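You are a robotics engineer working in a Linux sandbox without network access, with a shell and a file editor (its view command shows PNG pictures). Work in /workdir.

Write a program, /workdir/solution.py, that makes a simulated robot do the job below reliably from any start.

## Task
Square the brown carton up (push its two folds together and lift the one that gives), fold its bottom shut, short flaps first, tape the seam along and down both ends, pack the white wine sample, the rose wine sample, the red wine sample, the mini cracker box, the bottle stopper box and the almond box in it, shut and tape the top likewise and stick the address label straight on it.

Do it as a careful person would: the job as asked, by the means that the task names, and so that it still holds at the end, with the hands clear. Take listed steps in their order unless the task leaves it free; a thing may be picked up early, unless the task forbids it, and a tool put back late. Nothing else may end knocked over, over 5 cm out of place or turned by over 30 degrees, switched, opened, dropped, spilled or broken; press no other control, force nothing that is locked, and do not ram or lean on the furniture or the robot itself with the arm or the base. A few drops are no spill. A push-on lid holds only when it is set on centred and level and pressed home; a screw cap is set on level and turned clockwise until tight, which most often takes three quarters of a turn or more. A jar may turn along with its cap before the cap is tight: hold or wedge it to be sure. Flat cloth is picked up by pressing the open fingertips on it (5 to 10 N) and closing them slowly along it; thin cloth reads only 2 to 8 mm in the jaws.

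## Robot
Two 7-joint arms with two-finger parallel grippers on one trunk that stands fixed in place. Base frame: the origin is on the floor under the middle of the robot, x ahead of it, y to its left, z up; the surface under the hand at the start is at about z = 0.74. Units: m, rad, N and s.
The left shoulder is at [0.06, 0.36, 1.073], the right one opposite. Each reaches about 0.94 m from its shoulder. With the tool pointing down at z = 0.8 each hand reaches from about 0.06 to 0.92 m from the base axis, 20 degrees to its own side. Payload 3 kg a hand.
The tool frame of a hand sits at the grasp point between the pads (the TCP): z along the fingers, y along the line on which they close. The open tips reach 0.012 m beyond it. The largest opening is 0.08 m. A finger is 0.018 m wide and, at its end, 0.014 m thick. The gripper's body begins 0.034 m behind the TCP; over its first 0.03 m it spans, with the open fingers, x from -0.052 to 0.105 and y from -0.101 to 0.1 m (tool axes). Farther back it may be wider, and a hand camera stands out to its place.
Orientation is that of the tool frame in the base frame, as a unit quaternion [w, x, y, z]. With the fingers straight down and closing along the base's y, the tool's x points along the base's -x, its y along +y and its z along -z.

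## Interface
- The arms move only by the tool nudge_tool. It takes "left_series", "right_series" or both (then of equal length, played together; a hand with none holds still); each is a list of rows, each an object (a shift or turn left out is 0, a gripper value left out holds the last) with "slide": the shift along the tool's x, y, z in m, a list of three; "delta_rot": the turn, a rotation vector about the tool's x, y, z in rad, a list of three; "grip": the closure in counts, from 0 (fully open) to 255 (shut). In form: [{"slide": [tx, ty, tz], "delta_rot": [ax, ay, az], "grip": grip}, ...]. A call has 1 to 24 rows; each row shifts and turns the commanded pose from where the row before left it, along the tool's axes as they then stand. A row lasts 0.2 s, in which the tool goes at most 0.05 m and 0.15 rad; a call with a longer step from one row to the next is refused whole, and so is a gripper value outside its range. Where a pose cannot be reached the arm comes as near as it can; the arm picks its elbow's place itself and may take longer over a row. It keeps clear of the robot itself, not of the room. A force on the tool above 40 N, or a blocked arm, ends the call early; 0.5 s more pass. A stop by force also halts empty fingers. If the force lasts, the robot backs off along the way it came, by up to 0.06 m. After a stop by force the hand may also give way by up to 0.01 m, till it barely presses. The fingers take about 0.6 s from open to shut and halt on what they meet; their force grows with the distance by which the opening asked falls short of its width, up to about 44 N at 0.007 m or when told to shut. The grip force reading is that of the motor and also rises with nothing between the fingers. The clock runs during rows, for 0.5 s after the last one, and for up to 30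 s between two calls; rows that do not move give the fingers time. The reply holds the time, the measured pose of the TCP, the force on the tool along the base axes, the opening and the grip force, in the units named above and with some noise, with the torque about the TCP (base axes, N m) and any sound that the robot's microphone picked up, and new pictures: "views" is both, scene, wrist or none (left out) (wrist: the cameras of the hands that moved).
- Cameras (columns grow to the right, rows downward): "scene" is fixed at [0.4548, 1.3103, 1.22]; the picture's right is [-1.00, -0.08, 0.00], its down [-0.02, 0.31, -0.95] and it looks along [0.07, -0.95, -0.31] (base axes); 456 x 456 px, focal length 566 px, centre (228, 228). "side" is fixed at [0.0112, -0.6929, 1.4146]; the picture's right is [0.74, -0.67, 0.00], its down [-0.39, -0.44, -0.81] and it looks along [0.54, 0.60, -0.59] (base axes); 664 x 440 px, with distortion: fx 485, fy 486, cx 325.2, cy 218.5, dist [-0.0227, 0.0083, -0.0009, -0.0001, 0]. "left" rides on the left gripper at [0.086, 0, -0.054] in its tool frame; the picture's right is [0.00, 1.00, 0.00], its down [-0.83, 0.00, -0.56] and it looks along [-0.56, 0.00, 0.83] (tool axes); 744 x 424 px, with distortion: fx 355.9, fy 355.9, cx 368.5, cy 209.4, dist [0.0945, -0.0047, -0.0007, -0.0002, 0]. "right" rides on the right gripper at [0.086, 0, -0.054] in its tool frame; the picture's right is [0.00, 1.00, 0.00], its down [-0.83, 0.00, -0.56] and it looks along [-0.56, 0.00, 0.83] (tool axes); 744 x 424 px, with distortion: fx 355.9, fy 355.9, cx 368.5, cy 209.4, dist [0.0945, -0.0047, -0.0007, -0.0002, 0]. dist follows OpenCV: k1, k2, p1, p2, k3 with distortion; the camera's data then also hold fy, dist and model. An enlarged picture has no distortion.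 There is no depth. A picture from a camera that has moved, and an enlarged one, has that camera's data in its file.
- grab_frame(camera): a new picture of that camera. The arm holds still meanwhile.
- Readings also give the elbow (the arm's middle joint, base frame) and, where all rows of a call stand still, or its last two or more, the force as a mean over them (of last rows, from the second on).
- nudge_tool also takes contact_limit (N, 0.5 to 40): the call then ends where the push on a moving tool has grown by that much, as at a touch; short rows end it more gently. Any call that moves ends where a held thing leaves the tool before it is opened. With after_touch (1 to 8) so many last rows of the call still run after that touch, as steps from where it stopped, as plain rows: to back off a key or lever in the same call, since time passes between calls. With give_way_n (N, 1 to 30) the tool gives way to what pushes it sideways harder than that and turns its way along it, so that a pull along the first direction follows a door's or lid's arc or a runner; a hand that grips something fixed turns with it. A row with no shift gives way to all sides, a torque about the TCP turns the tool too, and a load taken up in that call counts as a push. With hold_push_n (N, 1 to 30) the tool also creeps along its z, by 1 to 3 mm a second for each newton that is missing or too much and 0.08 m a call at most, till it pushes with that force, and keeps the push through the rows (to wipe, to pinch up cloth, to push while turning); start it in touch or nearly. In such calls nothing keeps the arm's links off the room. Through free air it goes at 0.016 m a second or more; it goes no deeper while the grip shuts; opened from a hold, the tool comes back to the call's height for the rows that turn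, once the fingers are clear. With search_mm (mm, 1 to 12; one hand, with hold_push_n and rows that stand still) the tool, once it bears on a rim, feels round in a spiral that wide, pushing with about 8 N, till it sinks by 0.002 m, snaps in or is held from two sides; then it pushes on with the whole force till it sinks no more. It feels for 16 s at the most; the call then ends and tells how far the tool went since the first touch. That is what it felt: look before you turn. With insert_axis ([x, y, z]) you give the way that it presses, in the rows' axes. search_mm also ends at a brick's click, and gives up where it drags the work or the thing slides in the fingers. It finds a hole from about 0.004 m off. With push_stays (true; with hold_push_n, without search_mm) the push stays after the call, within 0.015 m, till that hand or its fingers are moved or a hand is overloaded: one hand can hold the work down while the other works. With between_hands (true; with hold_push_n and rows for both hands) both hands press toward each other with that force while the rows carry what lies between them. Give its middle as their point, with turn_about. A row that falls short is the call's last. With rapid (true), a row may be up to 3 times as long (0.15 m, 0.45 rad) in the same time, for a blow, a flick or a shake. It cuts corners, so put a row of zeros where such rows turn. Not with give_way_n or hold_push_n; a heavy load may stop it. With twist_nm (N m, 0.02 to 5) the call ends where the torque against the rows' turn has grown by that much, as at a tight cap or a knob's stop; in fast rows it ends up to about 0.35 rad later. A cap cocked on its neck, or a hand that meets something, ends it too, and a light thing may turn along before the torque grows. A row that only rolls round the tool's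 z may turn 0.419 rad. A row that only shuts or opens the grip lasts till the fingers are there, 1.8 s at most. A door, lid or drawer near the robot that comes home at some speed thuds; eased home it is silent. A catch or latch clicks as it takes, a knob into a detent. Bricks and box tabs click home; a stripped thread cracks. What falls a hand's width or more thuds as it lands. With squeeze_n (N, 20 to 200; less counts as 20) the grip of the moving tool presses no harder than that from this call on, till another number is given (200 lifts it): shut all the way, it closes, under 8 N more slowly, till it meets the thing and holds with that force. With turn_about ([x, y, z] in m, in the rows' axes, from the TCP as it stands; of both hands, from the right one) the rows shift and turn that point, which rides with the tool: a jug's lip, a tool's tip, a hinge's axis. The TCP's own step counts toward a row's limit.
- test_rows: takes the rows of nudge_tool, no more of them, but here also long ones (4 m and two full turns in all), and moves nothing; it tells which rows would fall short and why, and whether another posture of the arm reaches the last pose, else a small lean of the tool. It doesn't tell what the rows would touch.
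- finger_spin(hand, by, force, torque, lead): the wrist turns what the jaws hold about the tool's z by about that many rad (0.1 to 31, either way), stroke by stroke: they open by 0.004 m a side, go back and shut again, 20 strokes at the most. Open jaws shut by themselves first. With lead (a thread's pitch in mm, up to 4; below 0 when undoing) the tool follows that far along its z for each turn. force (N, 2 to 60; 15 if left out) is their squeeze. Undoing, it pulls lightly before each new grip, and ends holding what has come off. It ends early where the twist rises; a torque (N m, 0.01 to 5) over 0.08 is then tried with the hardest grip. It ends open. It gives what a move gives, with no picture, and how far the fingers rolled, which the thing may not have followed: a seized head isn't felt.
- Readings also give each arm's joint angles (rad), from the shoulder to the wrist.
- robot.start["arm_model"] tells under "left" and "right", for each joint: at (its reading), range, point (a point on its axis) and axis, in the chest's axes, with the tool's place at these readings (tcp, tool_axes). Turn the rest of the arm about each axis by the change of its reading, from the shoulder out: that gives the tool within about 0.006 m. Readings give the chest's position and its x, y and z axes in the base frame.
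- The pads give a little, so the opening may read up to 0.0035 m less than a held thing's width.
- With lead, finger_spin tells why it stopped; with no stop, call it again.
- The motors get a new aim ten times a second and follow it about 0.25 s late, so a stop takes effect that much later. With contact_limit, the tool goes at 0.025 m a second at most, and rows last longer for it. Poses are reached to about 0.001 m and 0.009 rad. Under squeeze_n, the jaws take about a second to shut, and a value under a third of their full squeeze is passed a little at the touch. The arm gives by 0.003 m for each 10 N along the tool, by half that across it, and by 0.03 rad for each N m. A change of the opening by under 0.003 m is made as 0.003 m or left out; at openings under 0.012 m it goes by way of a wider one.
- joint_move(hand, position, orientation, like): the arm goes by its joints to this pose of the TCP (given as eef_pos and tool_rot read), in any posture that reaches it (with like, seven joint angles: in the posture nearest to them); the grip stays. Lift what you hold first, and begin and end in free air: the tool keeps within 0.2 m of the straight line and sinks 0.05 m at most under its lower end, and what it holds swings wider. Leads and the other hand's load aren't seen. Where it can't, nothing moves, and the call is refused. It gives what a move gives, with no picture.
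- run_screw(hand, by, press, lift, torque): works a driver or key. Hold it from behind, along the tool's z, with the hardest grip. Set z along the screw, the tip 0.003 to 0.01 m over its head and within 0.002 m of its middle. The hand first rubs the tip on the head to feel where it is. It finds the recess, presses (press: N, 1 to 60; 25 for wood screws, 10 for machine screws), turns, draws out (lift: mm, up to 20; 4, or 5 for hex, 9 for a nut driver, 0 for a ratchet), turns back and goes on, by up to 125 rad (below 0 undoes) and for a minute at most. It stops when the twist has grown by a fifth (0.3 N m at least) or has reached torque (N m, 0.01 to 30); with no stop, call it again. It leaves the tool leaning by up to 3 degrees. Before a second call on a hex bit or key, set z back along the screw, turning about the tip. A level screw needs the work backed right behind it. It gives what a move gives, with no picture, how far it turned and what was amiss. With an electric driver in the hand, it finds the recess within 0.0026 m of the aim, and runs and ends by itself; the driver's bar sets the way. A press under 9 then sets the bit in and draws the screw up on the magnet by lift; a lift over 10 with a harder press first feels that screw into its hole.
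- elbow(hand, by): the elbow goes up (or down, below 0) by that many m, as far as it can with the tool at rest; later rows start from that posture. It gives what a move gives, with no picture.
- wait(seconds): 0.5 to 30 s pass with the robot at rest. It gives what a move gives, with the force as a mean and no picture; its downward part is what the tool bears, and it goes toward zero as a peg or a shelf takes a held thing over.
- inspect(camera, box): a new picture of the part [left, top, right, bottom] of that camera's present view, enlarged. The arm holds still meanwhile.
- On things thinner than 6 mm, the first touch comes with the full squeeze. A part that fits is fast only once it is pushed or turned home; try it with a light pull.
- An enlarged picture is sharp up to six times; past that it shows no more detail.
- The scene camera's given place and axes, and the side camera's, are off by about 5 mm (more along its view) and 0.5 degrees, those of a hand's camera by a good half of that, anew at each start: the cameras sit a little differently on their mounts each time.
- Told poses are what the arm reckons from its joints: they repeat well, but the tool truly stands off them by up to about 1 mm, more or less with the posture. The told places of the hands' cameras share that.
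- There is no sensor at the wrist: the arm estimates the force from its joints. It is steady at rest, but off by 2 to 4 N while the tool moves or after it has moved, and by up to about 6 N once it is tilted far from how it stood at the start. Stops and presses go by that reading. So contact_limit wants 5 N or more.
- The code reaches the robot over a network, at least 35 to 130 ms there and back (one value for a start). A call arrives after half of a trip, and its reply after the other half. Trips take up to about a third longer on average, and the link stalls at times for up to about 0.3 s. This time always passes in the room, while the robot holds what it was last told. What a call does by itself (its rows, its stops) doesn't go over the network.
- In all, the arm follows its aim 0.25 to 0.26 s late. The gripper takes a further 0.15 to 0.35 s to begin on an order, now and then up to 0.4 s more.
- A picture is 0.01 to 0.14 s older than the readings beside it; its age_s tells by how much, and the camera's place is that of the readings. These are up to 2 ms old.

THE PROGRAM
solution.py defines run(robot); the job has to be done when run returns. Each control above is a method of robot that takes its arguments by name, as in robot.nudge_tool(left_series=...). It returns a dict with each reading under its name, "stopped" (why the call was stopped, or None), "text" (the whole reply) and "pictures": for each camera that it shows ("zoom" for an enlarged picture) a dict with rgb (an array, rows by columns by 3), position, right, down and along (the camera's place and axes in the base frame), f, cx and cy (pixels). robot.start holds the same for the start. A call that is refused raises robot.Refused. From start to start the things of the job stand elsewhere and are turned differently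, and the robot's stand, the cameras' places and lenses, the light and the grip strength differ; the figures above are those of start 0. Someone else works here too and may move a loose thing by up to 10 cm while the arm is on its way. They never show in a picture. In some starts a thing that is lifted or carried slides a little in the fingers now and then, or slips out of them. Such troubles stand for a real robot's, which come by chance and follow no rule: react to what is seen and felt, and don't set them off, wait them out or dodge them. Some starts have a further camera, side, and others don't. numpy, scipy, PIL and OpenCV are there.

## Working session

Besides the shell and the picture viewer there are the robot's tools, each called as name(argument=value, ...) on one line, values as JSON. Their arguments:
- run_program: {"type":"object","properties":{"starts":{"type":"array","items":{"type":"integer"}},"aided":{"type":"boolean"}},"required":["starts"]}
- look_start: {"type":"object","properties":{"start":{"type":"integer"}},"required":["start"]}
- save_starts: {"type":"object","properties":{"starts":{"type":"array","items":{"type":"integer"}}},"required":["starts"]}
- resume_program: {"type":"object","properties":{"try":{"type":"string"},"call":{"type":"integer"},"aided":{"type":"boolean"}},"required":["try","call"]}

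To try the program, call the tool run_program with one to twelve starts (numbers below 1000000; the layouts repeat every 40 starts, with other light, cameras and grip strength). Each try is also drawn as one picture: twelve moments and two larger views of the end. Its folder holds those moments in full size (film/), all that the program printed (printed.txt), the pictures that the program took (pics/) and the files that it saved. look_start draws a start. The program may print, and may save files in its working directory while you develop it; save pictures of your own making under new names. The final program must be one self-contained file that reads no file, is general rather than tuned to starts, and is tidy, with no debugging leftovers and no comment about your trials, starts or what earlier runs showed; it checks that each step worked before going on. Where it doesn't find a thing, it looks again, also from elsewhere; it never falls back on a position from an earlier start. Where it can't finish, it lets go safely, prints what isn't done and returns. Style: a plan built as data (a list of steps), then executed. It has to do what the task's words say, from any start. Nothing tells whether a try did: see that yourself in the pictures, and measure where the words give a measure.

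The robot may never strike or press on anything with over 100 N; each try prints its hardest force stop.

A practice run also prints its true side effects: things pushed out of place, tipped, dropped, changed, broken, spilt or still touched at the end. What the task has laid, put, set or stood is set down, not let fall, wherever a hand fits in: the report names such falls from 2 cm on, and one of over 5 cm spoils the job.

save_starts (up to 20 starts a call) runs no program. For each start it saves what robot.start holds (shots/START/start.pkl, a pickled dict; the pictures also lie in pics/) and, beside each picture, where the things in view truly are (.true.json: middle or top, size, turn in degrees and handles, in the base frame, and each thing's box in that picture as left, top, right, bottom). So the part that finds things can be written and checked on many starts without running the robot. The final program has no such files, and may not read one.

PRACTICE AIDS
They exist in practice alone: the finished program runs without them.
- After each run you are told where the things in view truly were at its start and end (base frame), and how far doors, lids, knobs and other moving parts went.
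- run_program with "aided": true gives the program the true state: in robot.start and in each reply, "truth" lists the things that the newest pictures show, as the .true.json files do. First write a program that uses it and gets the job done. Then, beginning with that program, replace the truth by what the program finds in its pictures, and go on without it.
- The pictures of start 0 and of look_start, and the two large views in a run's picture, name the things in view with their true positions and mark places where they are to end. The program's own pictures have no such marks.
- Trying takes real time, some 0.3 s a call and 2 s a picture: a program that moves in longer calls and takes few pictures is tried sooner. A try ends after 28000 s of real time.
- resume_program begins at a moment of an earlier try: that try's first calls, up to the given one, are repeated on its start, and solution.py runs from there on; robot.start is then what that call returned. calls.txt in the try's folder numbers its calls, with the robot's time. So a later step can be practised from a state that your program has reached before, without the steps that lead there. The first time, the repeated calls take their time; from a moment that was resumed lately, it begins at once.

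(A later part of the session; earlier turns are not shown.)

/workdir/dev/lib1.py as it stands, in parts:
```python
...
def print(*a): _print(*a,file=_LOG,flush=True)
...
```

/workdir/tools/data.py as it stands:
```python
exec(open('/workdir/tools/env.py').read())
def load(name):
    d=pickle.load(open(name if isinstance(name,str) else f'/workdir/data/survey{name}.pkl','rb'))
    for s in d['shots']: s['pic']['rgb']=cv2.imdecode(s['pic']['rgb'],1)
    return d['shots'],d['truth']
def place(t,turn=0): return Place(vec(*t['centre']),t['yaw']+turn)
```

```bash
cd /workdir && cat src/i_tape.py src/j_pack.py src/k_label.py
```

```text
# ---------------------------------------------------------------- taping
# The right hand holds the gun upright from the side and draws it from the far end toward the robot.

GUN = "tape gun"
CORNER = LENGTH / 2 + 0.002
WALL = CORNER + ROLLER_RADIUS
GRIP = vec(-0.036, -0.018, 0.043)
IN_HAND = np.diag([-1.0, 1.0, -1.0])
GUN_BALLS = np.array([(*IN_HAND @ (vec(x, y, 0.029) - GRIP), radius) for x, y, radius in
                      ((0.036, 0.009, 0.058), (0.125, -0.036, 0.036), (-0.14, -0.018, 0.02))])


def gun_grasp(gun):
    return gun.at(*GRIP), aimed(-UP, -gun.along)


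def gun_raising(gun):
    """The poses that lift the gun off the table and roll it onto its edge."""
    p, rotation = gun_grasp(gun)
    edge = gun.at(0, -0.0445)
    lifted = [(p + height * UP, rotation) for height in (0.002, 0.006, 0.012, 0.02, 0.03, 0.045, 0.06, 0.075)]
    rolled = [(edge + turn(gun.along, a) @ (p - edge) + (0.075 + 0.0015 * a) * UP, turn(gun.along, a) @ rotation)
              for a in (3, 7, 13, 20, 30, 45, 60, 75, 90)]
    return lifted + rolled


def gun_stage(gun):
    way = gun_raising(gun)
    return Stage([(RIGHT, 0.05, [gun_grasp(gun), way[7], way[-4], way[-1]])], [carried(GUN_BALLS, *way[7:])])


def roller_pose(box, roller, along, up, lean):
    """The hand's pose with the roller's middle at a place of the box, the handle leaning toward the robot."""
    rotation = aimed(box.across, UP * cos(lean) - box.along * sin(lean))
    return box.at(along, 0, up) - rotation @ roller, rotation


def taping_stage(box):
    way = [roller_pose(box, IN_HAND @ (ROLLER - GRIP), *stop) for stop in
           ((WALL + 0.025, 0.04, 0), (WALL + 0.025, -0.055, 0), (WALL, 0.002, -10), (0.03, 0.01, 8), (-CORNER, 0.01, 48),
            (-WALL, -0.057, 55), (-WALL - 0.025, -0.057, 37))]
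    return Stage([(RIGHT, 0.022, way)], [carried(GUN_BALLS, *way)])


def take_gun(job):
    rig, eyes = job.rig, job.eyes
    rig.grip({RIGHT: 0.05})
    rig.swing(RIGHT, moved(gun_grasp(eyes.places[GUN]), 0.3 * UP - 0.06 * eyes.places[GUN].along), *gun_stage(eyes.places[GUN]).ways[0][2])
    gun = eyes.locate(GUN, RIGHT)
    grasp = gun_grasp(gun)
    rig.move(RIGHT, moved(grasp, 0.25 * UP), moved(grasp, 0.06 * UP))
    rig.move(RIGHT, grasp, pace=0.01)
    rig.grip({RIGHT: 0}, squeeze=200)
    eyes.view(RIGHT)  # dev
    rig.move(RIGHT, *gun_raising(gun), gently=True)


def lay_gun(job, gun):
    rig = job.rig
    way = gun_raising(gun)[::-1]
    rig.move(RIGHT, (at_height(way[0][0], rig.aim[RIGHT][0][2]), way[0][1]), *way[:-2], gently=True)
    rig.move(RIGHT, moved(gun_grasp(gun), -0.004 * UP), pace=0.002, touch=6)
    rig.grip({RIGHT: 0.05})
    job.eyes.places[GUN] = gun
    rig.shift(RIGHT, 0.04 * UP, 0.26 * UP)


def tape_seam(job):
    rig, eyes = job.rig, job.eyes
    take_gun(job)
    box = job.box
    roller = IN_HAND @ (ROLLER - GRIP)

    def at(along, up, lean):
        return roller_pose(box, roller, along, up, lean)

    shut = box.at(-0.02, 0, TIP + 0.002 - 0.006), aimed(-UP, -box.along)
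    rig.move(RIGHT, moved(at(WALL + 0.025, 0.04, 0), -0.2 * box.across), gently=True)
    eyes.view(LEFT); eyes.view(RIGHT)  # dev
    rig.move(RIGHT, at(WALL + 0.025, 0.04, 0), at(WALL + 0.025, -0.055, 0), gently=True)
    eyes.view(LEFT); eyes.view(RIGHT)  # dev
    rig.swing(LEFT, moved(shut, 0.13 * UP + 0.12 * box.across), moved(shut, 0.1 * UP), shut)
    rig.move(LEFT, moved(shut, 0.1 * UP), moved(shut, 0.05 * UP))
    rig.move(LEFT, shut, pace=0.005, pressing=True)
    rig.move(RIGHT, at(WALL - 0.003, -0.055, 0), pace=0.004, pressing=True)
    rig.move(RIGHT, at(WALL - 0.003, 0.002, -10),
             *(at(CORNER + (0.009 + 0.001 * sin(a)) * cos(a), 0.002 + 0.0105 * sin(a), -10) for a in span(0, 90, 15)),
             at(0.095, 0.0115, 0), pace=0.004, pressing=True)
    rotation = leaning(box.across, 40, box.across)
    steady = box.at(-0.02, 0.055, 0.008 - 0.005) - TIP * rotation[:, 2], rotation
    rig.shift(LEFT, 0.04 * UP, pace=0.01)
    rig.shift(LEFT, 0.03 * UP + 0.05 * box.across - 0.03 * box.along)
    rig.move(LEFT, moved(steady, 0.04 * UP + 0.02 * box.across - 0.03 * box.along), moved(steady, 0.015 * UP))
    rig.move(LEFT, steady, pace=0.002, pressing=True)
    rig.move(RIGHT, *(at(s, 0.0115, np.interp(s, [-CORNER, 0.03, 0.095], [48, 8, 0])) for s in span(0.095, -CORNER, 0.01)),
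             pace=0.02, pressing=True)
    rig.move(RIGHT, *(at(-CORNER - 0.009 * sin(a), 0.002 + 0.0105 * cos(a), 48 + a / 13) for a in span(0, 90, 15)),
             at(-WALL + 0.003, -0.057, 55), pace=0.004, pressing=True)
    rig.move(RIGHT, *(at(-WALL + 0.002, -0.057, lean) for lean in span(55, 37, 2)), pace=0.008, pressing=True)
    if "snap" not in rig.reading["text"]:
        raise Trouble("the tape was not cut")
    rig.move(RIGHT, at(-WALL - 0.025, -0.057, 40), pace=0.006)
    rig.shift(LEFT, 0.02 * UP + 0.01 * box.across, 0.12 * UP + 0.15 * box.across)
    rig.move(RIGHT, at(-WALL - 0.04, 0.06, 30), gently=True)
    rig.move(LEFT, watch_pose(LEFT, box))
    eyes.view(RIGHT)  # dev
    lay_gun(job, eyes.places[GUN])
    if min(eyes.box(HANDS, SHUT, CREASED)[1::2]) < 75:
        raise Trouble("the tape does not hold the flaps down")


# ---------------------------------------------------------------- turning the box over

def wall_pose(hand, middle, across, roll, press):
    """An open hand with its fingertips on a long wall, at one side of a point in the box, rolled with the box."""
    outward = SIDE[hand] * across
    rotation = turn(across, roll) @ leaning(outward, 80, UP)
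    return middle + outward * (WIDTH / 2 + 0.004 - press) - TIP * rotation[:, 2], rotation


def wall_poses(stops, press):
    return {hand: [wall_pose(hand, *stop, press) for stop in stops] for hand in HANDS}


def quarter_turns(box, spot):
    """Two quarter turns, each a list of (grip point, across, roll): onto the box's end, and on onto its bottom."""
    def stops(first, last, across, roll):
        return [(first, box.across, roll), (at_height(first, 0.99), box.across, roll),
                (at_height((first + last) / 2, 0.99), unit(box.across + across), roll + 45),
                (at_height(last, 0.99), across, roll + 90), (last, across, roll + 90)]

    level = TABLE + LENGTH / 2 + 0.062
    return (stops(box.at(-0.06, 0, -0.04), at_height(box.at(0.055), level), box.across, -30),
            stops(at_height(box.at(0.009), level), at_height(spot.at(0.06), UPRIGHT - 0.015), spot.across, -90))


def turning_stage(box):
    first, second = quarter_turns(box, box)
    swept = carried(block_balls((-0.17, -0.09, -0.17), (0.17, 0.09, -0.15)), (box.middle, box.axes))
    return Stage([(hand, OPEN, way + wall_poses(second[-1:], -0.03)[hand])
                  for hand, way in wall_poses(first + second, 0).items()], [swept])


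def turn_over(job):
    rig, box = job.rig, job.box
    first, second = quarter_turns(box, job.spot)
    rig.grip({LEFT: OPEN, RIGHT: OPEN})
    for hand, way in wall_poses(first + second, -0.03).items():
        rig.swing(hand, moved(way[0], 0.17 * UP + 0.05 * SIDE[hand] * box.across), *way)
    for stops in (first, second):
        middle, across, roll = stops[-1]
        rig.follow(wall_poses(stops[:1], -0.03))
        rig.follow(wall_poses(stops[:1], 0.004), pace=0.004, pressing=True)
        rig.follow(wall_poses(stops[1:-1] + [(middle + 0.012 * UP, across, roll)], 0.004),
                   pace=0.02, swing=0.1, gently=True, pressing=True)
        rig.follow(wall_poses([(middle - 0.002 * UP, across, roll)], 0.004), pace=0.002, pressing=True)
        rig.follow(wall_poses(stops[-1:], -0.03), pace=0.006)
    rig.follow({hand: [moved(rig.aim[hand], 0.04 * SIDE[hand] * box.across + 0.25 * UP)] for hand in HANDS})
    job.eyes.places["carton"] = box_at(job.spot.middle, job.spot.yaw, UPRIGHT)
    job.eyes.box(HANDS, STANDING)


# ---------------------------------------------------------------- packing

@dataclass(frozen=True)
class Hold:
    """How a hand takes an item across its width: at which end the camera is, how far off its middle, how tilted."""
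    hand: str
    end: int
    offset: float
    pitch: float = 0
    roll: float = 0
    margin: float = 0.011

    def pose(self, place):
        rotation = turn(place.across, self.pitch) @ turn(place.along, self.roll) @ aimed(-UP, self.end * place.along)
        deeper = 0.014 * max(abs(sin(self.pitch)), abs(sin(self.roll)))
        return place.at(-self.end * self.offset, 0, place.shape.size[2] - deeper), rotation

    def opening(self, place):
        return place.shape.size[1] + 2 * self.margin

    def way(self, place):
        """From free air down to the item."""
        pose = self.pose(place)
        nearer = unit(at_height(REST[self.hand][0] - pose[0], 0)) * 0.05 * (pose[0][0] > 0.6)
        return [moved(pose, (FREE - pose[0][2]) * UP + nearer), moved(pose, 0.16 * UP), moved(pose, 0.05 * UP), pose]

    def suits(self, rig, place, others):
        stage = Stage([(self.hand, self.opening(place), self.way(place))])
        return room(stage.balls(), others) > 0.003 and stage.comfort(rig) > 0.1


PACKING_HOLDS = [Hold(LEFT, end, offset, margin=margin) for margin in (0.011, 0.007) for offset in (0.005, 0.018)
                 for end in (-1, 1)]
MOVING_HOLDS = sorted((Hold(hand, end, offset, pitch, roll, margin) for hand in HANDS for end in (-1, 1)
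                       for offset in (0, 0.018, -0.018) for pitch in (0, 15, -15, 30, -30, 45, -45)
                       for roll in (0, 15, -15, 27, -27) for margin in (0.011, 0.007)),
                      key=lambda hold: abs(hold.pitch) + 2 * abs(hold.roll) + 600 * abs(hold.offset) - 5000 * hold.margin
                      + 200 * (hold.hand == RIGHT))


def inside_pose(box, along, z):
    """The left hand in the open box, which it fills from side to side; it leans to get nearer to an end."""
    lean = np.interp(along, [-0.0255, -0.013, 0.008, 0.0245], [-10, 0, 0, 10])
    return at_height(box.at(along, -0.0255), z), leaning(-box.along, lean, box.across)


def take_item(job, name, holds):
    """Picks an item up with the first of some holds that suits, and tells which; None if none does."""
    rig, eyes = job.rig, job.eyes
    for _ in range(4):
        seen = eyes.places[name]
        hold = next((hold for hold in holds if hold.suits(rig, seen, eyes.others(name))), None)
        if not hold:
            return None
        hand, way = hold.hand, hold.way(seen)
        log('   ', hold)  # dev
        rig.rise(hand, FREE)
        rig.grip({hand: hold.opening(seen)})
        rig.swing(hand, *way)
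        rig.move(hand, way[1])
        place = eyes.locate(name, hand)
        place.yaw = seen.yaw + wrap(place.yaw - seen.yaw, 180)
        if np.linalg.norm(place.middle - seen.middle) > 0.01 or abs(place.yaw - seen.yaw) > 10 or apart(rig.aim[hand], way[1])[0] > 0.01:
            continue
        way = hold.way(place)
        rig.move(hand, way[2])
        if not rig.move(hand, way[3], pace=0.005, touch=8):
            rig.grip({hand: 0}, squeeze=20)
            if abs(rig.width(hand) - place.shape.size[1]) < 0.012:
                rig.move(hand, *way[2::-1], gently=True)
                return hold
            rig.grip({hand: hold.opening(seen)})
        rig.move(hand, *way[2::-1])
    raise Trouble(f"the {name} was not caught")


def pack(job, item):
    rig, eyes = job.rig, job.eyes
    if not take_item(job, item.name, PACKING_HOLDS):
        raise Trouble("no hold")
    eyes.box([RIGHT], STANDING)
    box, width = job.box, rig.width(LEFT)
    over = inside_pose(box, 0, 1.04)
    rig.swing(LEFT, over, inside_pose(box, item.along, 0.785))
    ready = 0.835 if item.along == 0 else 0.81
    rig.move(LEFT, inside_pose(box, 0, 0.88), inside_pose(box, item.along, ready), gently=True, pace=0.02)
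    rig.move(LEFT, inside_pose(box, item.along, 0.796 if item.along > 0.01 else 0.785), pace=0.002, touch=6)
    rig.grip({LEFT: width + 0.012})
    del eyes.places[item.name]
    rig.shift(LEFT, 0.025 * UP, pace=0.01)
    if item.shove:
        side = np.sign(item.along)
        rig.grip({LEFT: 0})
        rig.move(LEFT, inside_pose(box, -0.016 * side, 0.805), pace=0.02)
        rig.move(LEFT, inside_pose(box, -0.016 * side, 0.787), pace=0.002, touch=6)
        rig.move(LEFT, inside_pose(box, 0, 0.779), pace=0.004)
        rig.grip({LEFT: 2 * (item.shove - 0.022)})
        rig.move(LEFT, inside_pose(box, 0.008 * side, 0.779), pace=0.004)
        if item is ITEMS[1]:
            rig.move(LEFT, inside_pose(box, -0.008 * side, 0.779), pace=0.004)
            rig.move(LEFT, inside_pose(box, 0.004 * side, 0.779), pace=0.004)
        rig.shift(LEFT, 0.03 * UP - 0.004 * side * box.along, pace=0.01)
    rig.move(LEFT, inside_pose(box, 0, 0.88), over, pace=0.03)
    eyes.view(LEFT); packed(item)  # dev


# ---------------------------------------------------------------- the label
# The right hand pinches the label's overhanging end at its right corner.

PINCH = vec(-0.046, -0.026, 0.075)
LAYING = [(0.057, 0.16, 80), (0.045, 0.108, 80), (0.04, 0.097, 78), (0.012, 0.08, 70), (-0.016, 0.05, 65), (-0.031, 0.025, 60)]


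def pinch_rotation(place, skew, pitch, hang):
    """The hand on a label that lies like a place; with hang, the label's far end points that much down."""
    way = heading(place.yaw + 90 - skew)
    return turn(place.across, hang) @ aimed(way * cos(pitch) - UP * sin(pitch), np.cross(UP, way))


def peeling_way(label, skew):
    """The way to the label's corner (three poses), and on till it is peeled off upward and hangs."""
    def peeled(length, hang, pitch):
        return label.at(*PINCH + length * vec(1 - cos(hang), 0, sin(hang))), pinch_rotation(label, skew, pitch, hang)

    pinch = peeled(0, 0, 25)
    aside = moved(pinch, -0.045 * heading(label.yaw + 90 - skew))
    return [moved(aside, 0.15 * UP), aside, pinch, peeled(0.015, 25, 20), peeled(0.034, 40, 5),
            peeled(0.06, 55, 0), peeled(0.115, 65, 0), moved(peeled(0.1, 90, 0), 0.09 * UP)]


def peeling_skew(rig, label):
    return max((0, 20, -15), key=lambda skew: min(rig.comfort(RIGHT, peeling_way(label, skew)), 0.2))


def laying_way(box, skew):
    """The way that sets the hanging label's far end on the right long flap and rolls it down toward the robot."""
    return [(box.at(along, PINCH[1] - FLAP / 2, up + 0.002), pinch_rotation(box, skew, 0, hang)) for along, up, hang in LAYING]


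def laying_stage(box):
    way = laying_way(box, 0)
    return Stage([(RIGHT, 0.02, [way[0], way[-1], moved(way[-1], -0.03 * box.across)])])


def stick_label(job):
    rig, eyes = job.rig, job.eyes
    rig.grip({RIGHT: 0.027})
    rig.swing(RIGHT, (eyes.places["label"].at(up=0.28) - 0.06 * AHEAD, aimed(-UP, -AHEAD)))
    label = eyes.locate("label", RIGHT)
    skew = peeling_skew(rig, label)
    above, aside, pinch, *peeling, hanging = way = peeling_way(label, skew)
    rig.swing(RIGHT, *way, *laying_way(job.box, skew)[::5])
    rig.move(RIGHT, aside)
    rig.move(RIGHT, pinch, pace=0.01)
    rig.grip({RIGHT: 0.012})
    rig.move(RIGHT, *peeling[:2], pace=0.004)
    rig.grip({RIGHT: 0}, squeeze=200)
    rig.move(RIGHT, *peeling[2:], pace=0.006)
    rig.move(RIGHT, hanging, gently=True, pace=0.02)
    eyes.box([LEFT], SHUT)
    box = job.box
    way = laying_way(box, skew)
    rig.move(RIGHT, way[0], gently=True, pace=0.02)
    eyes.view(LEFT); eyes.view(RIGHT)  # dev
    rig.move(RIGHT, way[1], gently=True, pace=0.02)
    rig.move(RIGHT, *way[2:], pace=0.004)
    rig.grip({RIGHT: 0.02})
    rig.shift(RIGHT, -0.03 * box.across, pace=0.004)
    rig.shift(RIGHT, -0.04 * box.across + 0.2 * UP)


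def press_label(job):
    """Dabs the whole label down with the fingertips."""
    rig, eyes = job.rig, job.eyes
    eyes.box(HANDS, SHUT)
    box = job.box

    def dab(along, up):
        return box.at(along, -FLAP / 2, TIP + up), aimed(-UP, -box.along)

    rig.swing(RIGHT, dab(0.046, 0.18), dab(0.046, 0), dab(-0.046, 0))
    for opening in (0.008, 0.042):
        rig.grip({RIGHT: opening})
        rig.move(RIGHT, dab(0.046, 0.03))
        rig.move(RIGHT, *(dab(along, up) for along in np.linspace(0.046, -0.046, 5)
                          for up in (0.016, 0.008, 0.004, 0.002, 0, 0, 0.016)), pressing=True)
    rig.rise(RIGHT, FREE)
    eyes.view(RIGHT); log(TRUTH['address label'], box)  # dev
```

```bash
cd /workdir && cat src/l_layout.py src/x_plan.py src/z_dev.py tools/build.py
```

```text
# ---------------------------------------------------------------- making room

MOVABLE = [GUN] + [item.name for item in ITEMS]


def boxing_stage(spot):
    """All that is done to the standing box."""
    boxes = [box_at(spot.middle, spot.yaw, hinges) for hinges in (BOTTOM_UP, UPRIGHT)]
    stages = [*map(taping_stage, boxes), *map(folding_stage, boxes), turning_stage(boxes[0]), laying_stage(boxes[1])]
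    return Stage([way for stage in stages for way in stage.ways], [load for stage in stages for load in stage.loads])


def on_table(job, place, margin):
    return covered(place_balls(place)[:, :3], job.eyes.places["table"], -margin).all()


def best_place(job, places, stage_at, cost):
    """The place for a stage that best weighs the arms' comfort against what is in the way and a further cost."""
    balls = stage_at(Place(TABLE * UP, 0, places[0].shape)).balls()
    costs = [job.crowding(carried(balls, (at_height(place.middle, 0), place.axes))) + cost(place) for place in places]
    best, least = None, 3.0
    for index in np.argsort(costs):
        needed = 0.25 - (least - costs[index]) / 2
        if needed > 0.24:
            break
        comfort = stage_at(places[index]).comfort(job.rig, max(needed, 0.03))
        if comfort > max(needed, 0.03):
            best, least = places[index], costs[index] + 2 * max(0, 0.25 - comfort)
    log('    best', best and (best.middle[:2], best.yaw), '%.2f' % least)  # dev
    if not best:
        raise Trouble("there is no room to work in")
    return best


def choose_places(job):
    """Chooses where the box will stand and where the flat carton is squared up."""
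    blank, gun = job.eyes.places["carton"], job.eyes.places[GUN]
    fetching = gun_stage(gun).balls()
    spots = [box_at(p, p[2], BOTTOM_UP) for p in grid(np.arange(0.47, 0.62, 0.02), np.arange(-0.1, 0.27, 0.02), range(-15, 16, 5))]
    job.spot = best_place(job, [spot for spot in spots if on_table(job, spot, 0.005)], boxing_stage,
                          lambda spot: abs(spot.middle[0] - 0.53) + 0.3 * abs(spot.middle[1] - 0.11) + 0.002 * abs(spot.yaw)
                          + 0.3 * (room(fetching, [spot]) < 0))
    flats = [Place(at_height(p, TABLE), p[2], blank.shape)
             for p in grid(np.arange(0.5, 0.67, 0.02), np.arange(-0.1, 0.17, 0.02), range(-110, -59, 10))]
    job.flat = best_place(job, [flat for flat in flats if on_table(job, flat, 0.01)], squaring_stage,
                          lambda flat: 0.2 * np.linalg.norm(flat.middle - blank.middle) + 0.5 * abs(flat.middle[0] - 0.58)
                          + 0.3 * abs(flat.middle[1] - 0.02) + 0.001 * abs(flat.yaw + 90))


def move_item(job, name, busy):
    """Sets an item down where it is out of the way and easy to take. Tells whether a hand could get at it."""
    rig, eyes = job.rig, job.eyes
    hold = take_item(job, name, MOVING_HOLDS)
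    if hold:
        hold = replace(hold, roll=0)
        place = item_parking(job, name, hold, busy)
        above, *lowering, down = hold.way(place)
        rig.swing(hold.hand, above, down)
        rig.move(hold.hand, *lowering, moved(down, 0.015 * UP), gently=True)
        rig.move(hold.hand, moved(down, -0.003 * UP), pace=0.002, touch=6)
        rig.grip({hold.hand: hold.opening(place)})
        eyes.places[name] = place
        rig.move(hold.hand, *lowering[::-1], above)
    return bool(hold)


def item_parking(job, name, hold, busy):
    now, others = job.eyes.places[name], job.eyes.others(name)
    box = box_at(job.spot.middle, job.spot.yaw, UPRIGHT)
    places = [Place(at_height(p, TABLE), p[2], now.shape)
              for p in grid(np.arange(0.34, 0.85, 0.025), np.arange(0.1, 0.75, 0.025), range(0, 360, 45))]
    places.sort(key=lambda place: np.linalg.norm(place.middle - now.middle) + 0.0005 * abs(wrap(place.yaw - now.yaw)))
    for gap in (0.035, 0.015):
        for place in places:
            if (on_table(job, place, 0.025) and room(place_balls(place), others) > gap and room(busy, [place]) > 0.015
                    and any(packing.suits(job.rig, place, others + [box]) for packing in PACKING_HOLDS[:2])
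                    and hold.suits(job.rig, place, others)):
                return place
    return now


def gun_suits(job, gun, busy):
    stage = gun_stage(gun)
    return (room(busy, [gun]) > 0.003 and room(stage.balls(), job.eyes.others(GUN) + [job.spot]) > -0.002
            and stage.comfort(job.rig) > 0.1)


def gun_parking(job, busy):
    now, label = job.eyes.places[GUN], job.eyes.places["label"]
    busy = np.vstack([busy, hand_balls(0.03, *peeling_way(label, peeling_skew(job.rig, label)))]) + vec(0, 0, 0, 0.01)
    places = [Place(at_height(p, TABLE), p[2], now.shape)
              for p in grid(np.arange(0.42, 0.85, 0.02), np.arange(-0.7, -0.05, 0.02), range(-60, 61, 10))]
    places.sort(key=lambda place: np.linalg.norm(place.middle - now.middle) + 0.002 * abs(place.yaw))
    for place in places:
        if (covered(place.outer(grid((-0.03, 0.15), (-0.06, 0.06), 0)), job.eyes.places["table"], -0.01).all()
                and room(place_balls(place), job.eyes.others(GUN)) > 0.012 and gun_suits(job, place, busy)):
            return place
    raise Trouble("there is no room for the tape gun")


def busy_room(job):
    """Balls for all the room that dragging, squaring and the work on the box will take."""
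    dragged = drag_way(job.eyes.places["carton"], job.flat, job.crowding)
    balls = np.vstack([boxing_stage(job.spot).balls(), squaring_stage(job.flat).balls(), *map(place_balls, dragged)])
    return balls[balls[:, 2] - balls[:, 3] < TABLE + 0.12]


def awkward_items(job, busy):
    box = box_at(job.spot.middle, job.spot.yaw, UPRIGHT)
    return [name for name, place in job.eyes.places.items() if name in MOVABLE[1:]
            and (room(busy, [place]) < 0.006
                 or not any(hold.suits(job.rig, place, job.eyes.others(name) + [box]) for hold in PACKING_HOLDS))]


def make_room(job):
    """Moves the gun and the items out of the way of the work, and to where they can be taken later."""
    choose_places(job)
    busy = busy_room(job)
    for _ in range(10):
        awkward = awkward_items(job, busy)
        log('    awkward', awkward)  # dev
        if not any(move_item(job, name, busy) for name in awkward):
            break
    if awkward:
        raise Trouble(f"the {awkward[0]} cannot be moved out of the way")
    if not gun_suits(job, job.eyes.places[GUN], busy):
        place = gun_parking(job, busy)
        job.rig.rest(LEFT)
        take_gun(job)
        lay_gun(job, place)


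# ---------------------------------------------------------------- the plan

class Job:
    """The robot and what is known of the work so far."""

    def __init__(self, robot):
        self.rig = Rig(robot)
        self.eyes = Eyes(self.rig)
        self.flat = self.spot = self.tube = None

    @property
    def box(self):
        return self.eyes.places["carton"]

    def crowding(self, balls):
        """What it costs to take up some room: little for an item in the way, more for the gun, most for what must stay."""
        weights = {"leaflet": 3, "label": 3, GUN: 0.3, "table": 0, "carton": 0}
        return sum(weight * (gap < 0.008) * (1 + 10 * (0.008 - gap)) for name, place in self.eyes.places.items()
                   if (weight := weights.get(name, 0.015)) for gap in [room(balls, [place])])

    def look_at_blank(self):
        for hand in HANDS:
            self.rig.swing(hand, watch_pose(hand, Place(self.box.middle, 0)))
        return self.eyes.locate("carton", *HANDS)


def look_round(job):
    missing = job.eyes.learn(job.eyes.survey())
    for name, place in job.eyes.places.items(): compare(name, place, 0.003)  # dev
    job.rig.rest(*HANDS)
    if missing:
        raise Trouble("not to be seen: " + ", ".join(missing))


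PLAN = [
    ("look", look_round),
    ("room", make_room),
    ("square", square_up),
    ("stand", stand_up),
    ("fold", fold_flaps),
    ("tape", tape_seam),
    ("flip", turn_over),
    *(("pack%d" % i, pack, item) for i, item in enumerate(ITEMS)),
    ("fold2", fold_flaps),
    ("tape2", tape_seam),
    ("label", stick_label),
    ("press", press_label),
]

import sys, pickle, base64, traceback, time
np.set_printoptions(precision=4, suppress=True, linewidth=200)
_LOG = open('log.txt', 'w'); TRUTH = {}; ROBOT = None
def log(*a): print(*a, file=_LOG, flush=True)
def note(r):
    tr = r.get('truth'); new = {}
    if tr:
        for t in (tr['things'] if isinstance(tr, dict) else tr): new[t['name']] = t
    TRUTH.update(new); return new
def peek(cam, show=True):
    new = note(ROBOT.grab_frame(camera=cam)); c = new.get('brown carton', {})
    if show: log('   PEEK', cam, c.get('centre'), c.get('yaw'), c.get('tilt'), ' '.join('%s=%.0f' % (''.join(w[0] for w in n.split()[2:]), t['now']) for n, t in sorted(new.items()) if 'now' in t and abs(t['now']) > 0.6 and 'left wall' not in n and 'back wall' not in n))
def zoom(cam, P, half):
    c = CAMS[cam] if cam in CAMS else ROBOT.grab_frame(camera=cam)['pictures'][cam]
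    if cam in ('scene', 'side'): CAMS[cam] = c
    d = np.asarray(P) - c['position']; z = d @ c['along']
    u = c['cx'] + c['f'] * (d @ c['right']) / z; v = c['cy'] + c['f'] * (d @ c['down']) / z; h = half * c['f'] / z
    H, W = c['rgb'].shape[:2]
    note(ROBOT.inspect(camera=cam, box=[int(max(0, u - h * W / H)), int(max(0, v - h)), int(min(W, u + h * W / H)), int(min(H, v + h))]))
CAMS = {}
_call = Rig.call
def _logged(self, control, **a):
    aim = dict(self.aim); s = _call(self, control, **a); r = self.reading
    heard = [x for x in r['text'].split('\n') if 'heard' in x]
    for h in HANDS:
        if h + '_series' in a or a.get('hand') == h or np.linalg.norm(self.force(h)) > 7:
            p, R = self.pose(h); e = apart((p, R), aim[h])[1]; F = self.force(h); jm = control == 'joint_move' and a['hand'] == h
            loud = jm or s or heard or np.linalg.norm(F) > 7 or e > 0.025 or np.linalg.norm(p - aim[h][0]) > 0.004
            log('%s%.1f' % (' ' if loud else '.', r['clock']), h[0], np.round(p, 3), *(('jm', np.round(self.joints(h), 2)) if jm else ('e', np.round((p - aim[h][0]) * 1000).astype(int), '%.2f' % e, 'F', np.round(F).astype(int), 'w%.3f' % self.width(h), np.round(self.joints(h), 2) if e > 0.05 else '')), (s or '')[:70].replace('stopped in ', ''), *[x[:60] for x in heard])
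    return s
Rig.call = _logged
_N = [0]; STEP = ['']
def keep(eyes, hand, r):
    new = note(r); pic = dict(r['pictures'][hand]); pic['rgb'] = cv2.imencode('.png', pic['rgb'])[1]; _N[0] += 1
    pickle.dump(dict(hand=hand, tag=STEP[0], pic=pic, truth=dict(TRUTH), cams=_pack(eyes.cameras), places=_pack(eyes.places), reading={k: v for k, v in eyes.rig.reading.items() if k.startswith(('left', 'right', 'clock'))}), open('view%03d_%s_%s.pkl' % (_N[0], STEP[0], hand[0]), 'wb'))
def compare(name, place, least=0):
    try:
        per = 180; extra = ''
        if name == 'box':
            end = 'bottom' if place.middle[2] > 0.88 else 'top'
            P = [vec(*TRUTH['brown carton %s %s flap' % (s, end)]['pivot']) for s in ('front', 'back')]
            t = Place((P[0] + P[1]) / 2, bearing(TRUTH['brown carton front %s flap' % end]['axis']))
            extra = ' '.join('%s%.0f' % (s[0], TRUTH['brown carton %s %s flap' % (s, end)]['now']) for s in ('left', 'right', 'front', 'back')) + ' w%.0f z%.3f' % (TRUTH['brown carton right wall']['now'], t.middle[2])
        else:
            q = TRUTH[{'carton': 'brown carton', 'tube': 'brown carton', GUN: 'red tape gun', 'label': 'address label', 'leaflet': 'carton leaflet'}.get(name, name)]
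            t = Place(vec(*q['centre']), q['yaw']); extra = 'tilt %d' % q['tilt'] if q['tilt'] else ''
            if name == 'carton': t.middle = t.at(0.085); per = 360
            if name == 'tube': a = TRUTH['brown carton right wall']['now']; t.middle = t.at(0.17 * cos(a)); extra = 'angle %.0f' % a
            if name == 'leaflet': t.middle = t.at(0, -0.092)
            if name in ('label', 'leaflet'): t.yaw += 90
        d = (place.middle - t.middle)[:2]
        if np.linalg.norm(d) >= least: log('    CMP', name, np.round(place.middle[:2], 3), '%.0f' % place.yaw, 'err', np.round(d * 1000).astype(int), '%.1f' % wrap(place.yaw - t.yaw, per), extra)
    except KeyError: pass
def packed(item):
    box = JOB.box; out = []
    for i in ITEMS[:ITEMS.index(item) + 1]:
        if t := TRUTH.get(i.name): c = box.inner(vec(*t['centre'])); out.append('%s %d,%d,%d y%d t%d' % (i.name[:3], c[0] * 1000, c[1] * 1000, t['centre'][2] * 1000 - 740, wrap(t['yaw'] - box.yaw - 90, 180), t['tilt']))
    log('    IN', ' | '.join(out))
def _pack(o):
    if isinstance(o, Place): return {'__place': (o.middle, o.yaw, next(((n, i) for n, L in SHAPES.items() for i, s in enumerate(L) if s is o.shape), o.shape and 'box'))}
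    if isinstance(o, Camera): return {'__cam': (o.error, o.table)}
    if isinstance(o, dict): return {k: _pack(v) for k, v in o.items()}
    return o
def _unpack(o):
    if not isinstance(o, dict): return o
    if '__cam' in o: return Camera(*o['__cam'])
    if '__place' in o:
        m, y, s = o['__place']; return box_at(m, y, m[2]) if s == 'box' else Place(m, y, s and SHAPES[s[0]][s[1]])
    return {k: _unpack(v) for k, v in o.items()}
def _save(job, name):
    pickle.dump({'job': _pack({k: v for k, v in vars(job).items() if k not in ('rig', 'eyes')}), 'eyes': _pack({k: v for k, v in vars(job.eyes).items() if k != 'rig'}), 'aim': job.rig.aim, 'truth': TRUTH, 'clock': ROBOT.wait(seconds=0.5)['clock']}, open('state_%s.pkl' % name, 'wb'))
def run(robot):
    global ROBOT, JOB
    ROBOT = robot; note(robot.start); JOB = job = Job(robot); names = [s[0] for s in PLAN]; first = 0
    CAMS.update({k: v for k, v in robot.start.get('pictures', {}).items() if k in ('scene', 'side')})
    if STATE:
        st = pickle.loads(base64.b64decode(STATE)); first = names.index(FIRST)
        vars(job).update(_unpack(st['job'])); vars(job.eyes).update(_unpack(st['eyes'])); job.rig.aim = {h: st['aim'][h] if apart(st['aim'][h], job.rig.pose(h))[0] < 0.012 else job.rig.pose(h) for h in HANDS}; TRUTH.update(st['truth'])
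    if EXP:
        job.rig.aim = {h: job.rig.pose(h) for h in HANDS}
        try: exp(job)
        except Exception: log(traceback.format_exc()[-500:])
        return
    for step in PLAN[first:]:
        _save(job, step[0]); STEP[0] = step[0]
        if step[0] == LAST: break
        log('==', step[0])
        try: step[1](job, *step[2:])
        except Exception: log(traceback.format_exc()[-600:] if not isinstance(sys.exc_info()[1], Trouble) else 'TROUBLE %s @%s' % (sys.exc_info()[1], [f.name + ':%d' % f.lineno for f in traceback.extract_tb(sys.exc_info()[2])][1:])); break
    else: _save(job, 'end')
"""build.py [RUN STATE [FIRST]] [-l LAST]: dev solution.py; prints try and call for resume"""
import sys,glob,base64,pickle,re
a=sys.argv[1:]; last=None
if '-l' in a: i=a.index('-l'); last=a[i+1]; del a[i:i+2]
exp=''
if '-x' in a: i=a.index('-x'); exp=open(a[i+1]).read(); del a[i:i+2]
src=''.join(open(f).read() for f in sorted(glob.glob('/workdir/src/[a-z]_*.py')) if not f.endswith('y_run.py'))
state=first=None
if a:
    d=glob.glob('/workdir/runs/%03d_*'%int(a[0]))[0]; raw=open(glob.glob(f'{d}/**/state_{a[1]}.pkl',recursive=True)[0],'rb').read()
    state=base64.b64encode(raw).decode(); first=a[2] if len(a)>2 else a[1]; clock=pickle.loads(raw)['clock']
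    c=[l.split() for l in open(d+'/calls.txt') if re.match(r'\d+ ',l)]
    c=min((x for x in c if x[3]=='wait'),key=lambda x:abs(float(x[1])-clock)); print('try',d.split('/')[-1],'call',c[0],'(dt %.2f)'%(float(c[1])-clock))
open('/workdir/solution.py','w').write(src+exp+f'EXP={bool(exp)}\nSTATE={state!r}\nFIRST={first!r}\nLAST={last!r}\n')
compile(open('/workdir/solution.py').read(),'s','exec')
```

```bash
cd /workdir && sed -n '/awkward \[.mini/,/awkward \[.rose/p' runs/064_start68/log.txt | cut -c1-200; grep -n "nudge_tool" runs/064_start68/calls.txt | sed -n 8,16p | cut -c1-250; echo; sed -n '/awkward \[.bottle stopper box.\]/,+22p' runs/064_start68/log.txt | cut -c1-200; ls runs/064_start68 | head -20; cat runs/064_start68/printed.txt | tail -20
```

```text
    awkward ['mini cracker box', 'rose wine sample', 'bottle stopper box']
    Hold(hand='left', end=-1, offset=0, pitch=0, roll=0, margin=0.011)
.41.7 l [0.421 0.46  1.14 ] e [0 0 0] 0.00 F [0 0 1] w0.064  
 44.7 l [0.556 0.279 1.06 ] jm [-0.01 -0.12  0.17  2.24  0.02  1.03  1.21] 
.45.9 l [0.556 0.278 0.933] e [ 0 -1  0] 0.01 F [-1 -1  1] w0.064  
.   find mini cracker box 0.77 1.00 127 [ 0.5564  0.2783 60.2651]
.   find mini cracker box 0.71 0.53 121 [ 0.5515  0.275  60.6318]
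.   find mini cracker box 0.67 0.83 139 [ 0.5521  0.2698 60.3322]
    CMP mini cracker box [0.556 0.278] 60 err [ 0 -1] 0.3 
.48.5 l [0.557 0.278 0.822] e [ 0  0 -1] 0.01 F [ 0 -2  0] w0.064  
.51.1 l [0.556 0.279 0.773] e [0 0 0] 0.00 F [-1 -1  1] w0.064  
 53.4 l [0.556 0.279 0.774] e [0 1 1] 0.00 F [0 0 1] w0.036   heard: crack
.56.4 l [0.556 0.278 1.06 ] e [0 0 0] 0.00 F [ 1 -1  0] w0.032  
 58.0 l [0.541 0.3   1.06 ] jm [ 0.18 -0.18 -0.05  2.3  -0.01  1.02  1.7 ] 
.60.7 l [0.54  0.299 0.788] e [ 0 -1  0] 0.00 F [-1 -3  1] w0.031  
 63.6 l [0.54  0.301 0.774] e [0 1 4] 0.01 F [0 0 0] w0.031  row 10 (left hand): the force on the tool changed by as muc
.64.8 l [0.54  0.3   0.774] e [ 0 -1  0] 0.00 F [0 0 0] w0.064  
.66.9 l [0.54  0.299 1.06 ] e [ 0 -1  0] 0.01 F [2 0 1] w0.064  
    awkward ['rose wine sample', 'bottle stopper box']
22:22 41.7 s nudge_tool
24:24 45.9 s nudge_tool
26:26 48.5 s nudge_tool
27:27 51.1 s nudge_tool
28:28 53.4 s nudge_tool
29:29 56.4 s nudge_tool
31:31 60.7 s nudge_tool
32:32 63.6 s nudge_tool
33:33 64.8 s nudge_tool

    awkward ['bottle stopper box']
    Hold(hand='left', end=-1, offset=0, pitch=0, roll=0, margin=0.011)
.99.4 l [0.772 0.25  1.06 ] e [-1  0  0] 0.00 F [ 0 -1  1] w0.053  
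 102.2 l [0.44  0.164 1.06 ] jm [-1.32  0.97  2.02  2.4  -0.86  1.4  -3.  ] 
.103.3 l [0.441 0.163 0.931] e [ 1 -1  0] 0.00 F [0 0 2] w0.053  
.   find bottle stopper box 0.25 0.20 104 [  0.4507   0.1761 153.8882]
.   find bottle stopper box 0.25 0.20 104 [  0.4507   0.1761 153.8882]
.   find bottle stopper box 0.27 0.21 116 [ 0.3451  0.118  85.5852]
.106.3 l [0.44  0.164 1.12 ] e [0 2 0] 0.01 F [ 1 -2  2] w0.053  
 111.3 l [0.42 0.46 1.14] jm [-0.3  -0.58  0.02  2.45  0.01  1.27 -0.28] 
.112.7 l [0.42 0.46 1.14] e [0 0 0] 0.00 F [ 0 -1  0] w0.080  
.112.7 r [ 0.42 -0.46  1.14] e [0 0 0] 0.00 F [-2  0 -1] w0.080  
.115.3 l [0.5  0.25 1.22] e [0 0 0] 0.00 F [0 0 1] w0.080  
.115.3 r [ 0.5  -0.25  1.22] e [0 0 0] 0.01 F [ 0  0 -1] w0.080  
.118.6 l [0.62  0.499 1.102] e [ 0 -1  2] 0.00 F [0 0 0] w0.080  
.118.6 r [ 0.62  -0.501  1.1  ] e [ 0 -1  0] 0.01 F [-2  1 -1] w0.080  
.121.6 l [0.52  0.52  1.199] e [-1  0 -1] 0.00 F [ 0 -1  0] w0.080  
.121.6 r [ 0.52  -0.519  1.2  ] e [0 1 0] 0.00 F [-1  0 -1] w0.080  
.124.5 l [0.58 0.25 1.12] e [0 1 0] 0.00 F [0 0 3] w0.080  
.124.5 r [ 0.58  -0.25   1.121] e [0 0 1] 0.01 F [-1  0 -1] w0.080  
.   find bottle stopper box 0.59 0.77 219 [  0.4397   0.1635 122.2854]
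.   find bottle stopper box 0.59 0.77 219 [  0.4397   0.1635 122.2854]
.   find bottle stopper box 0.38 0.34 185 [ 0.4488  0.1558 33.8283]
calls.txt
film
film.png
log.txt
pics
printed.txt
solution.py
state_look.pkl
state_room.pkl
view001_look_l.pkl
view002_look_r.pkl
view003_look_l.pkl
view004_look_r.pkl
view005_look_l.pkl
view006_look_r.pkl
view007_look_l.pkl
view008_look_r.pkl
view009_room_l.pkl
view010_room_l.pkl
view011_room_l.pkl
```

```bash
cd /workdir && python3 - <<'E'
import json,glob
f=sorted(glob.glob('shots/0/**/*.true.json',recursive=True))
t=json.load(open(f[0]))
th=t['things'] if isinstance(t,dict) else t
for f_ in f:
    t=json.load(open(f_)); th=t['things'] if isinstance(t,dict) else t
    for x in th:
        if 'crack' in x['name']: print(f_,x)
E
grep -l "crack" runs/*/log.txt | head -20; grep -h "heard: crack" runs/*/log.txt | cut -c1-150; ls runs | grep -E "^05[1-3]"
```

```text
shots/0/pics/000_left.true.json {'name': 'mini cracker box', 'centre': [0.629, 0.478, 0.757], 'size': [0.085, 0.042, 0.034], 'yaw': -26.0, 'tilt': 0, 'foot_top_z': [0.74, 0.774], 'box': [380, 188, 453, 273]}
shots/0/pics/000_right.true.json {'name': 'mini cracker box', 'centre': [0.629, 0.478, 0.757], 'size': [0.085, 0.042, 0.034], 'yaw': -26.0, 'tilt': 0, 'foot_top_z': [0.74, 0.774]}
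shots/0/pics/000_scene.true.json {'name': 'mini cracker box', 'centre': [0.629, 0.478, 0.757], 'size': [0.085, 0.042, 0.034], 'yaw': -26.0, 'tilt': 0, 'foot_top_z': [0.74, 0.774], 'box': [131, 316, 188, 357]}
shots/0/pics/000_side.true.json {'name': 'mini cracker box', 'centre': [0.629, 0.478, 0.757], 'size': [0.085, 0.042, 0.034], 'yaw': -26.0, 'tilt': 0, 'foot_top_z': [0.74, 0.774], 'box': [198, 134, 230, 154]}
runs/024_start7/log.txt
runs/051_start56/log.txt
runs/051_start62/log.txt
runs/051_start63/log.txt
runs/052_start62/log.txt
runs/053_start43/log.txt
runs/064_start47/log.txt
runs/064_start62/log.txt
runs/064_start68/log.txt
 125.6 l [ 0.54  -0.026  0.908] e [ 0 -1 -2] 0.01 F [ 0 -1  0] w0.034   heard: crack
 134.2 l [0.519 0.035 0.999] e [-2  0 -1] 0.01 F [-2  1 -1] w0.037   heard: crack
 14.2 l [0.519 0.15  0.999] e [-21 176  89] 0.39 F [-2  5 -1] w0.034 [-1.18  0.64  1.68  2.28 -0.68  1.02 -1.05] row 18 (right hand): the force on the
 53.4 l [0.556 0.279 0.774] e [0 1 1] 0.00 F [0 0 1] w0.036   heard: crack
051_start40
051_start43
051_start55
051_start56
051_start58
051_start59
051_start62
051_start63
052_start62
053_start43
```

```bash
cd /workdir && cat tools/vis.py | head -80; ls runs/064_start68/*.pkl | head -20; cat /tmp/all.sh; cat /tmp/p3.py
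```

```text
exec(open('/workdir/tools/data.py').read())
import time
LOG=[]
def log(*a): LOG.append(a)
def views_of(shots,cams):
    out=[]
    for s in shots:
        v=View(cams[s['hand']],s['pic']); r=s['reading']; h=s['hand']
        def pose(h):
            w,x,y,z=r[h+'_tool_rot']; return np.array(r[h+'_eef_pos']),Rotation.from_quat([x,y,z,w]).as_matrix()
        o=OTHER[h]; arm=ARM[o].balls(np.array(r[o+'_joint angles'])[None])[0,:7]
        v.hide(np.vstack([carried(finger_balls(r[h+'_grip_width']),pose(h)),hand_balls(r[o+'_grip_width'],pose(o)),np.insert(arm,3,.07,1)])); out.append(v)
    return out
def draw(v,guesses,reach=None,k=1):
    im=cv2.resize((v.picture['rgb']*(.6+.4*v.clear[...,None])).astype(np.uint8),None,fx=k,fy=k,interpolation=cv2.INTER_CUBIC)
    for g in guesses:
        F=g.faces(g.values); e,p,o=v.outline(F)
        for q in v.pixels(v.position+p): cv2.circle(im,np.int32((q+.5)*k).tolist(),1,(0,255,255),-1)
        if reach:
            e,r,s=v.borders(F,g.paint,reach)
            for q,w in zip(v.pixels(v.position+r@v.axes.T),s):
                if w>.3: cv2.circle(im,np.int32((q+.5)*k).tolist(),1,(255,0,255),-1)
    return im
def sheet(ims,cols,w=None):
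    if w: ims=[cv2.resize(i,(w,w*i.shape[0]//i.shape[1]),interpolation=cv2.INTER_AREA) for i in ims]
    H=max(i.shape[0] for i in ims); W=max(i.shape[1] for i in ims); ims=[np.pad(i,((0,H-i.shape[0]),(0,W-i.shape[1]),(0,0))) for i in ims]
    while len(ims)%cols: ims.append(ims[0]*0)
    cv2.imwrite('/workdir/view/a.png',np.vstack([np.hstack(ims[i:i+cols]) for i in range(0,len(ims),cols)])[...,::-1])
def true_places(truth):
    T={}
    for n,t in truth.items():
        if 'yaw' not in t or 'centre' not in t: continue
        p=Place(at_height(t['centre'],TABLE),t['yaw'])
        if n=='brown carton': T['carton']=Place(p.at(.085),p.yaw)
        elif n=='red tape gun': T['tape gun']=p
        elif n=='address label': T['label']=Place(p.middle,p.yaw+90)
        elif n=='carton leaflet': T['leaflet']=Place(p.at(0,-.092),p.yaw+90)
        elif n in SHAPES: T[n]=p
    for n,p in T.items(): p.shape=SHAPES[n][0]
    return T
def found(n):
    P,C=pickle.load(open(f'/workdir/data/found{n}.pkl','rb')); e=Eyes(None)
    e.places={k:Place(m,y,SHAPES[k][0]) for k,(m,y) in P.items()}; e.cameras={h:Camera(*c) for h,c in C.items()}; return e
def plot(places,title='',extra=(),balls=None,k=260):
    im=np.full((int(1.0*k),int(1.6*k),3),255,np.uint8); f=lambda p:np.int32(np.c_[(0.8-p[:,1])*k,(1.2-p[:,0])*k])
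    for x in (0.3,0.6,0.9): cv2.polylines(im,[f(np.array([[x,-1],[x,1]]))],False,(225,225,225))
    for y in (-.6,-.3,0,.3,.6): cv2.polylines(im,[f(np.array([[0,y],[2,y]]))],False,(225,225,225))
    for n,p in list(places.items())+list(extra):
        for b in p.shape.blocks: cv2.polylines(im,[f(p.outer(block_faces(*b)[0]))],True,{'carton':(200,100,0),'tape gun':(255,0,0),'label':(0,0,0),'table':(120,120,120),'leaflet':(150,150,150)}.get(n,(0,150,0)),1,cv2.LINE_AA)
        if n=='carton': cv2.polylines(im,[f(np.array([p.at(.2,-.13),p.at(.2,.13)]))],False,(0,0,255),2)
    cv2.putText(im,str(title),(3,14),0,0.5,(0,0,0)); return im
class _R: start=start(0)
def job_of(n):
    j=Job(_R); j.eyes=found(n); j.eyes.rig=j.rig; return j
runs/064_start68/state_look.pkl
runs/064_start68/state_room.pkl
runs/064_start68/view001_look_l.pkl
runs/064_start68/view002_look_r.pkl
runs/064_start68/view003_look_l.pkl
runs/064_start68/view004_look_r.pkl
runs/064_start68/view005_look_l.pkl
runs/064_start68/view006_look_r.pkl
runs/064_start68/view007_look_l.pkl
runs/064_start68/view008_look_r.pkl
runs/064_start68/view009_room_l.pkl
runs/064_start68/view010_room_l.pkl
runs/064_start68/view011_room_l.pkl
runs/064_start68/view012_room_l.pkl
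runs/064_start68/view013_room_r.pkl
runs/064_start68/view014_room_l.pkl
runs/064_start68/view015_room_r.pkl
runs/064_start68/view016_room_l.pkl
runs/064_start68/view017_room_r.pkl
runs/064_start68/view018_room_l.pkl
export OMP_NUM_THREADS=1 OPENBLAS_NUM_THREADS=1; python3 $1 "range(15)" > /tmp/o1 2>&1 & python3 $1 "range(15,30)" > /tmp/o2 2>&1; wait; cat /tmp/o1 /tmp/o2
exec(open('/workdir/tools/vis.py').read())
for n in eval(sys.argv[1]):
    j=job_of(n); t0=time.time(); LOG.clear(); out=[]; P=j.eyes.places
    try:
        choose_places(j); t1=time.time(); busy=busy_room(j)
        out+=['%.2f %.2f %.0f (%s)'%(*l[1][0],l[1][1],l[2]) for l in LOG]; out.append('fix %.3f'%room(np.vstack(list(map(place_balls,drag_way(P['carton'],j.flat,j.crowding)))),[P['leaflet'],P['label']]))
        for _ in range(10):
            aw=awkward_items(j,busy)
            for name in aw:
                h=next((h for h in MOVING_HOLDS if h.suits(j.rig,P[name],j.eyes.others(name))),None)
                if h:
                    p=item_parking(j,name,replace(h,roll=0),busy); out.append(name[:3]+('' if h.pitch==h.roll==0 else '/%d/%d'%(h.pitch,h.roll))+'R'*(h.hand==RIGHT)+'!'*(p is P[name])); 
                    if p is not P[name]: P[name]=p; break
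            else: break
        out.append(aw)
        if not gun_suits(j,P[GUN],busy): out.append('GUN'); P[GUN]=gun_parking(j,busy); out.append('%.2f %.2f %.0f'%(*P[GUN].middle[:2],P[GUN].yaw))
    except Trouble as t: out.append(t); t1=t0
    print(n,'%.0f+%.0fs'%(t1-t0,time.time()-t1),*out,flush=True)
    ex=[('carton',j.flat),('box',j.spot)]
    cv2.imwrite(f'/tmp/lay{n}.png',plot(P,n,[e for e in ex if e[1]],k=230))
```

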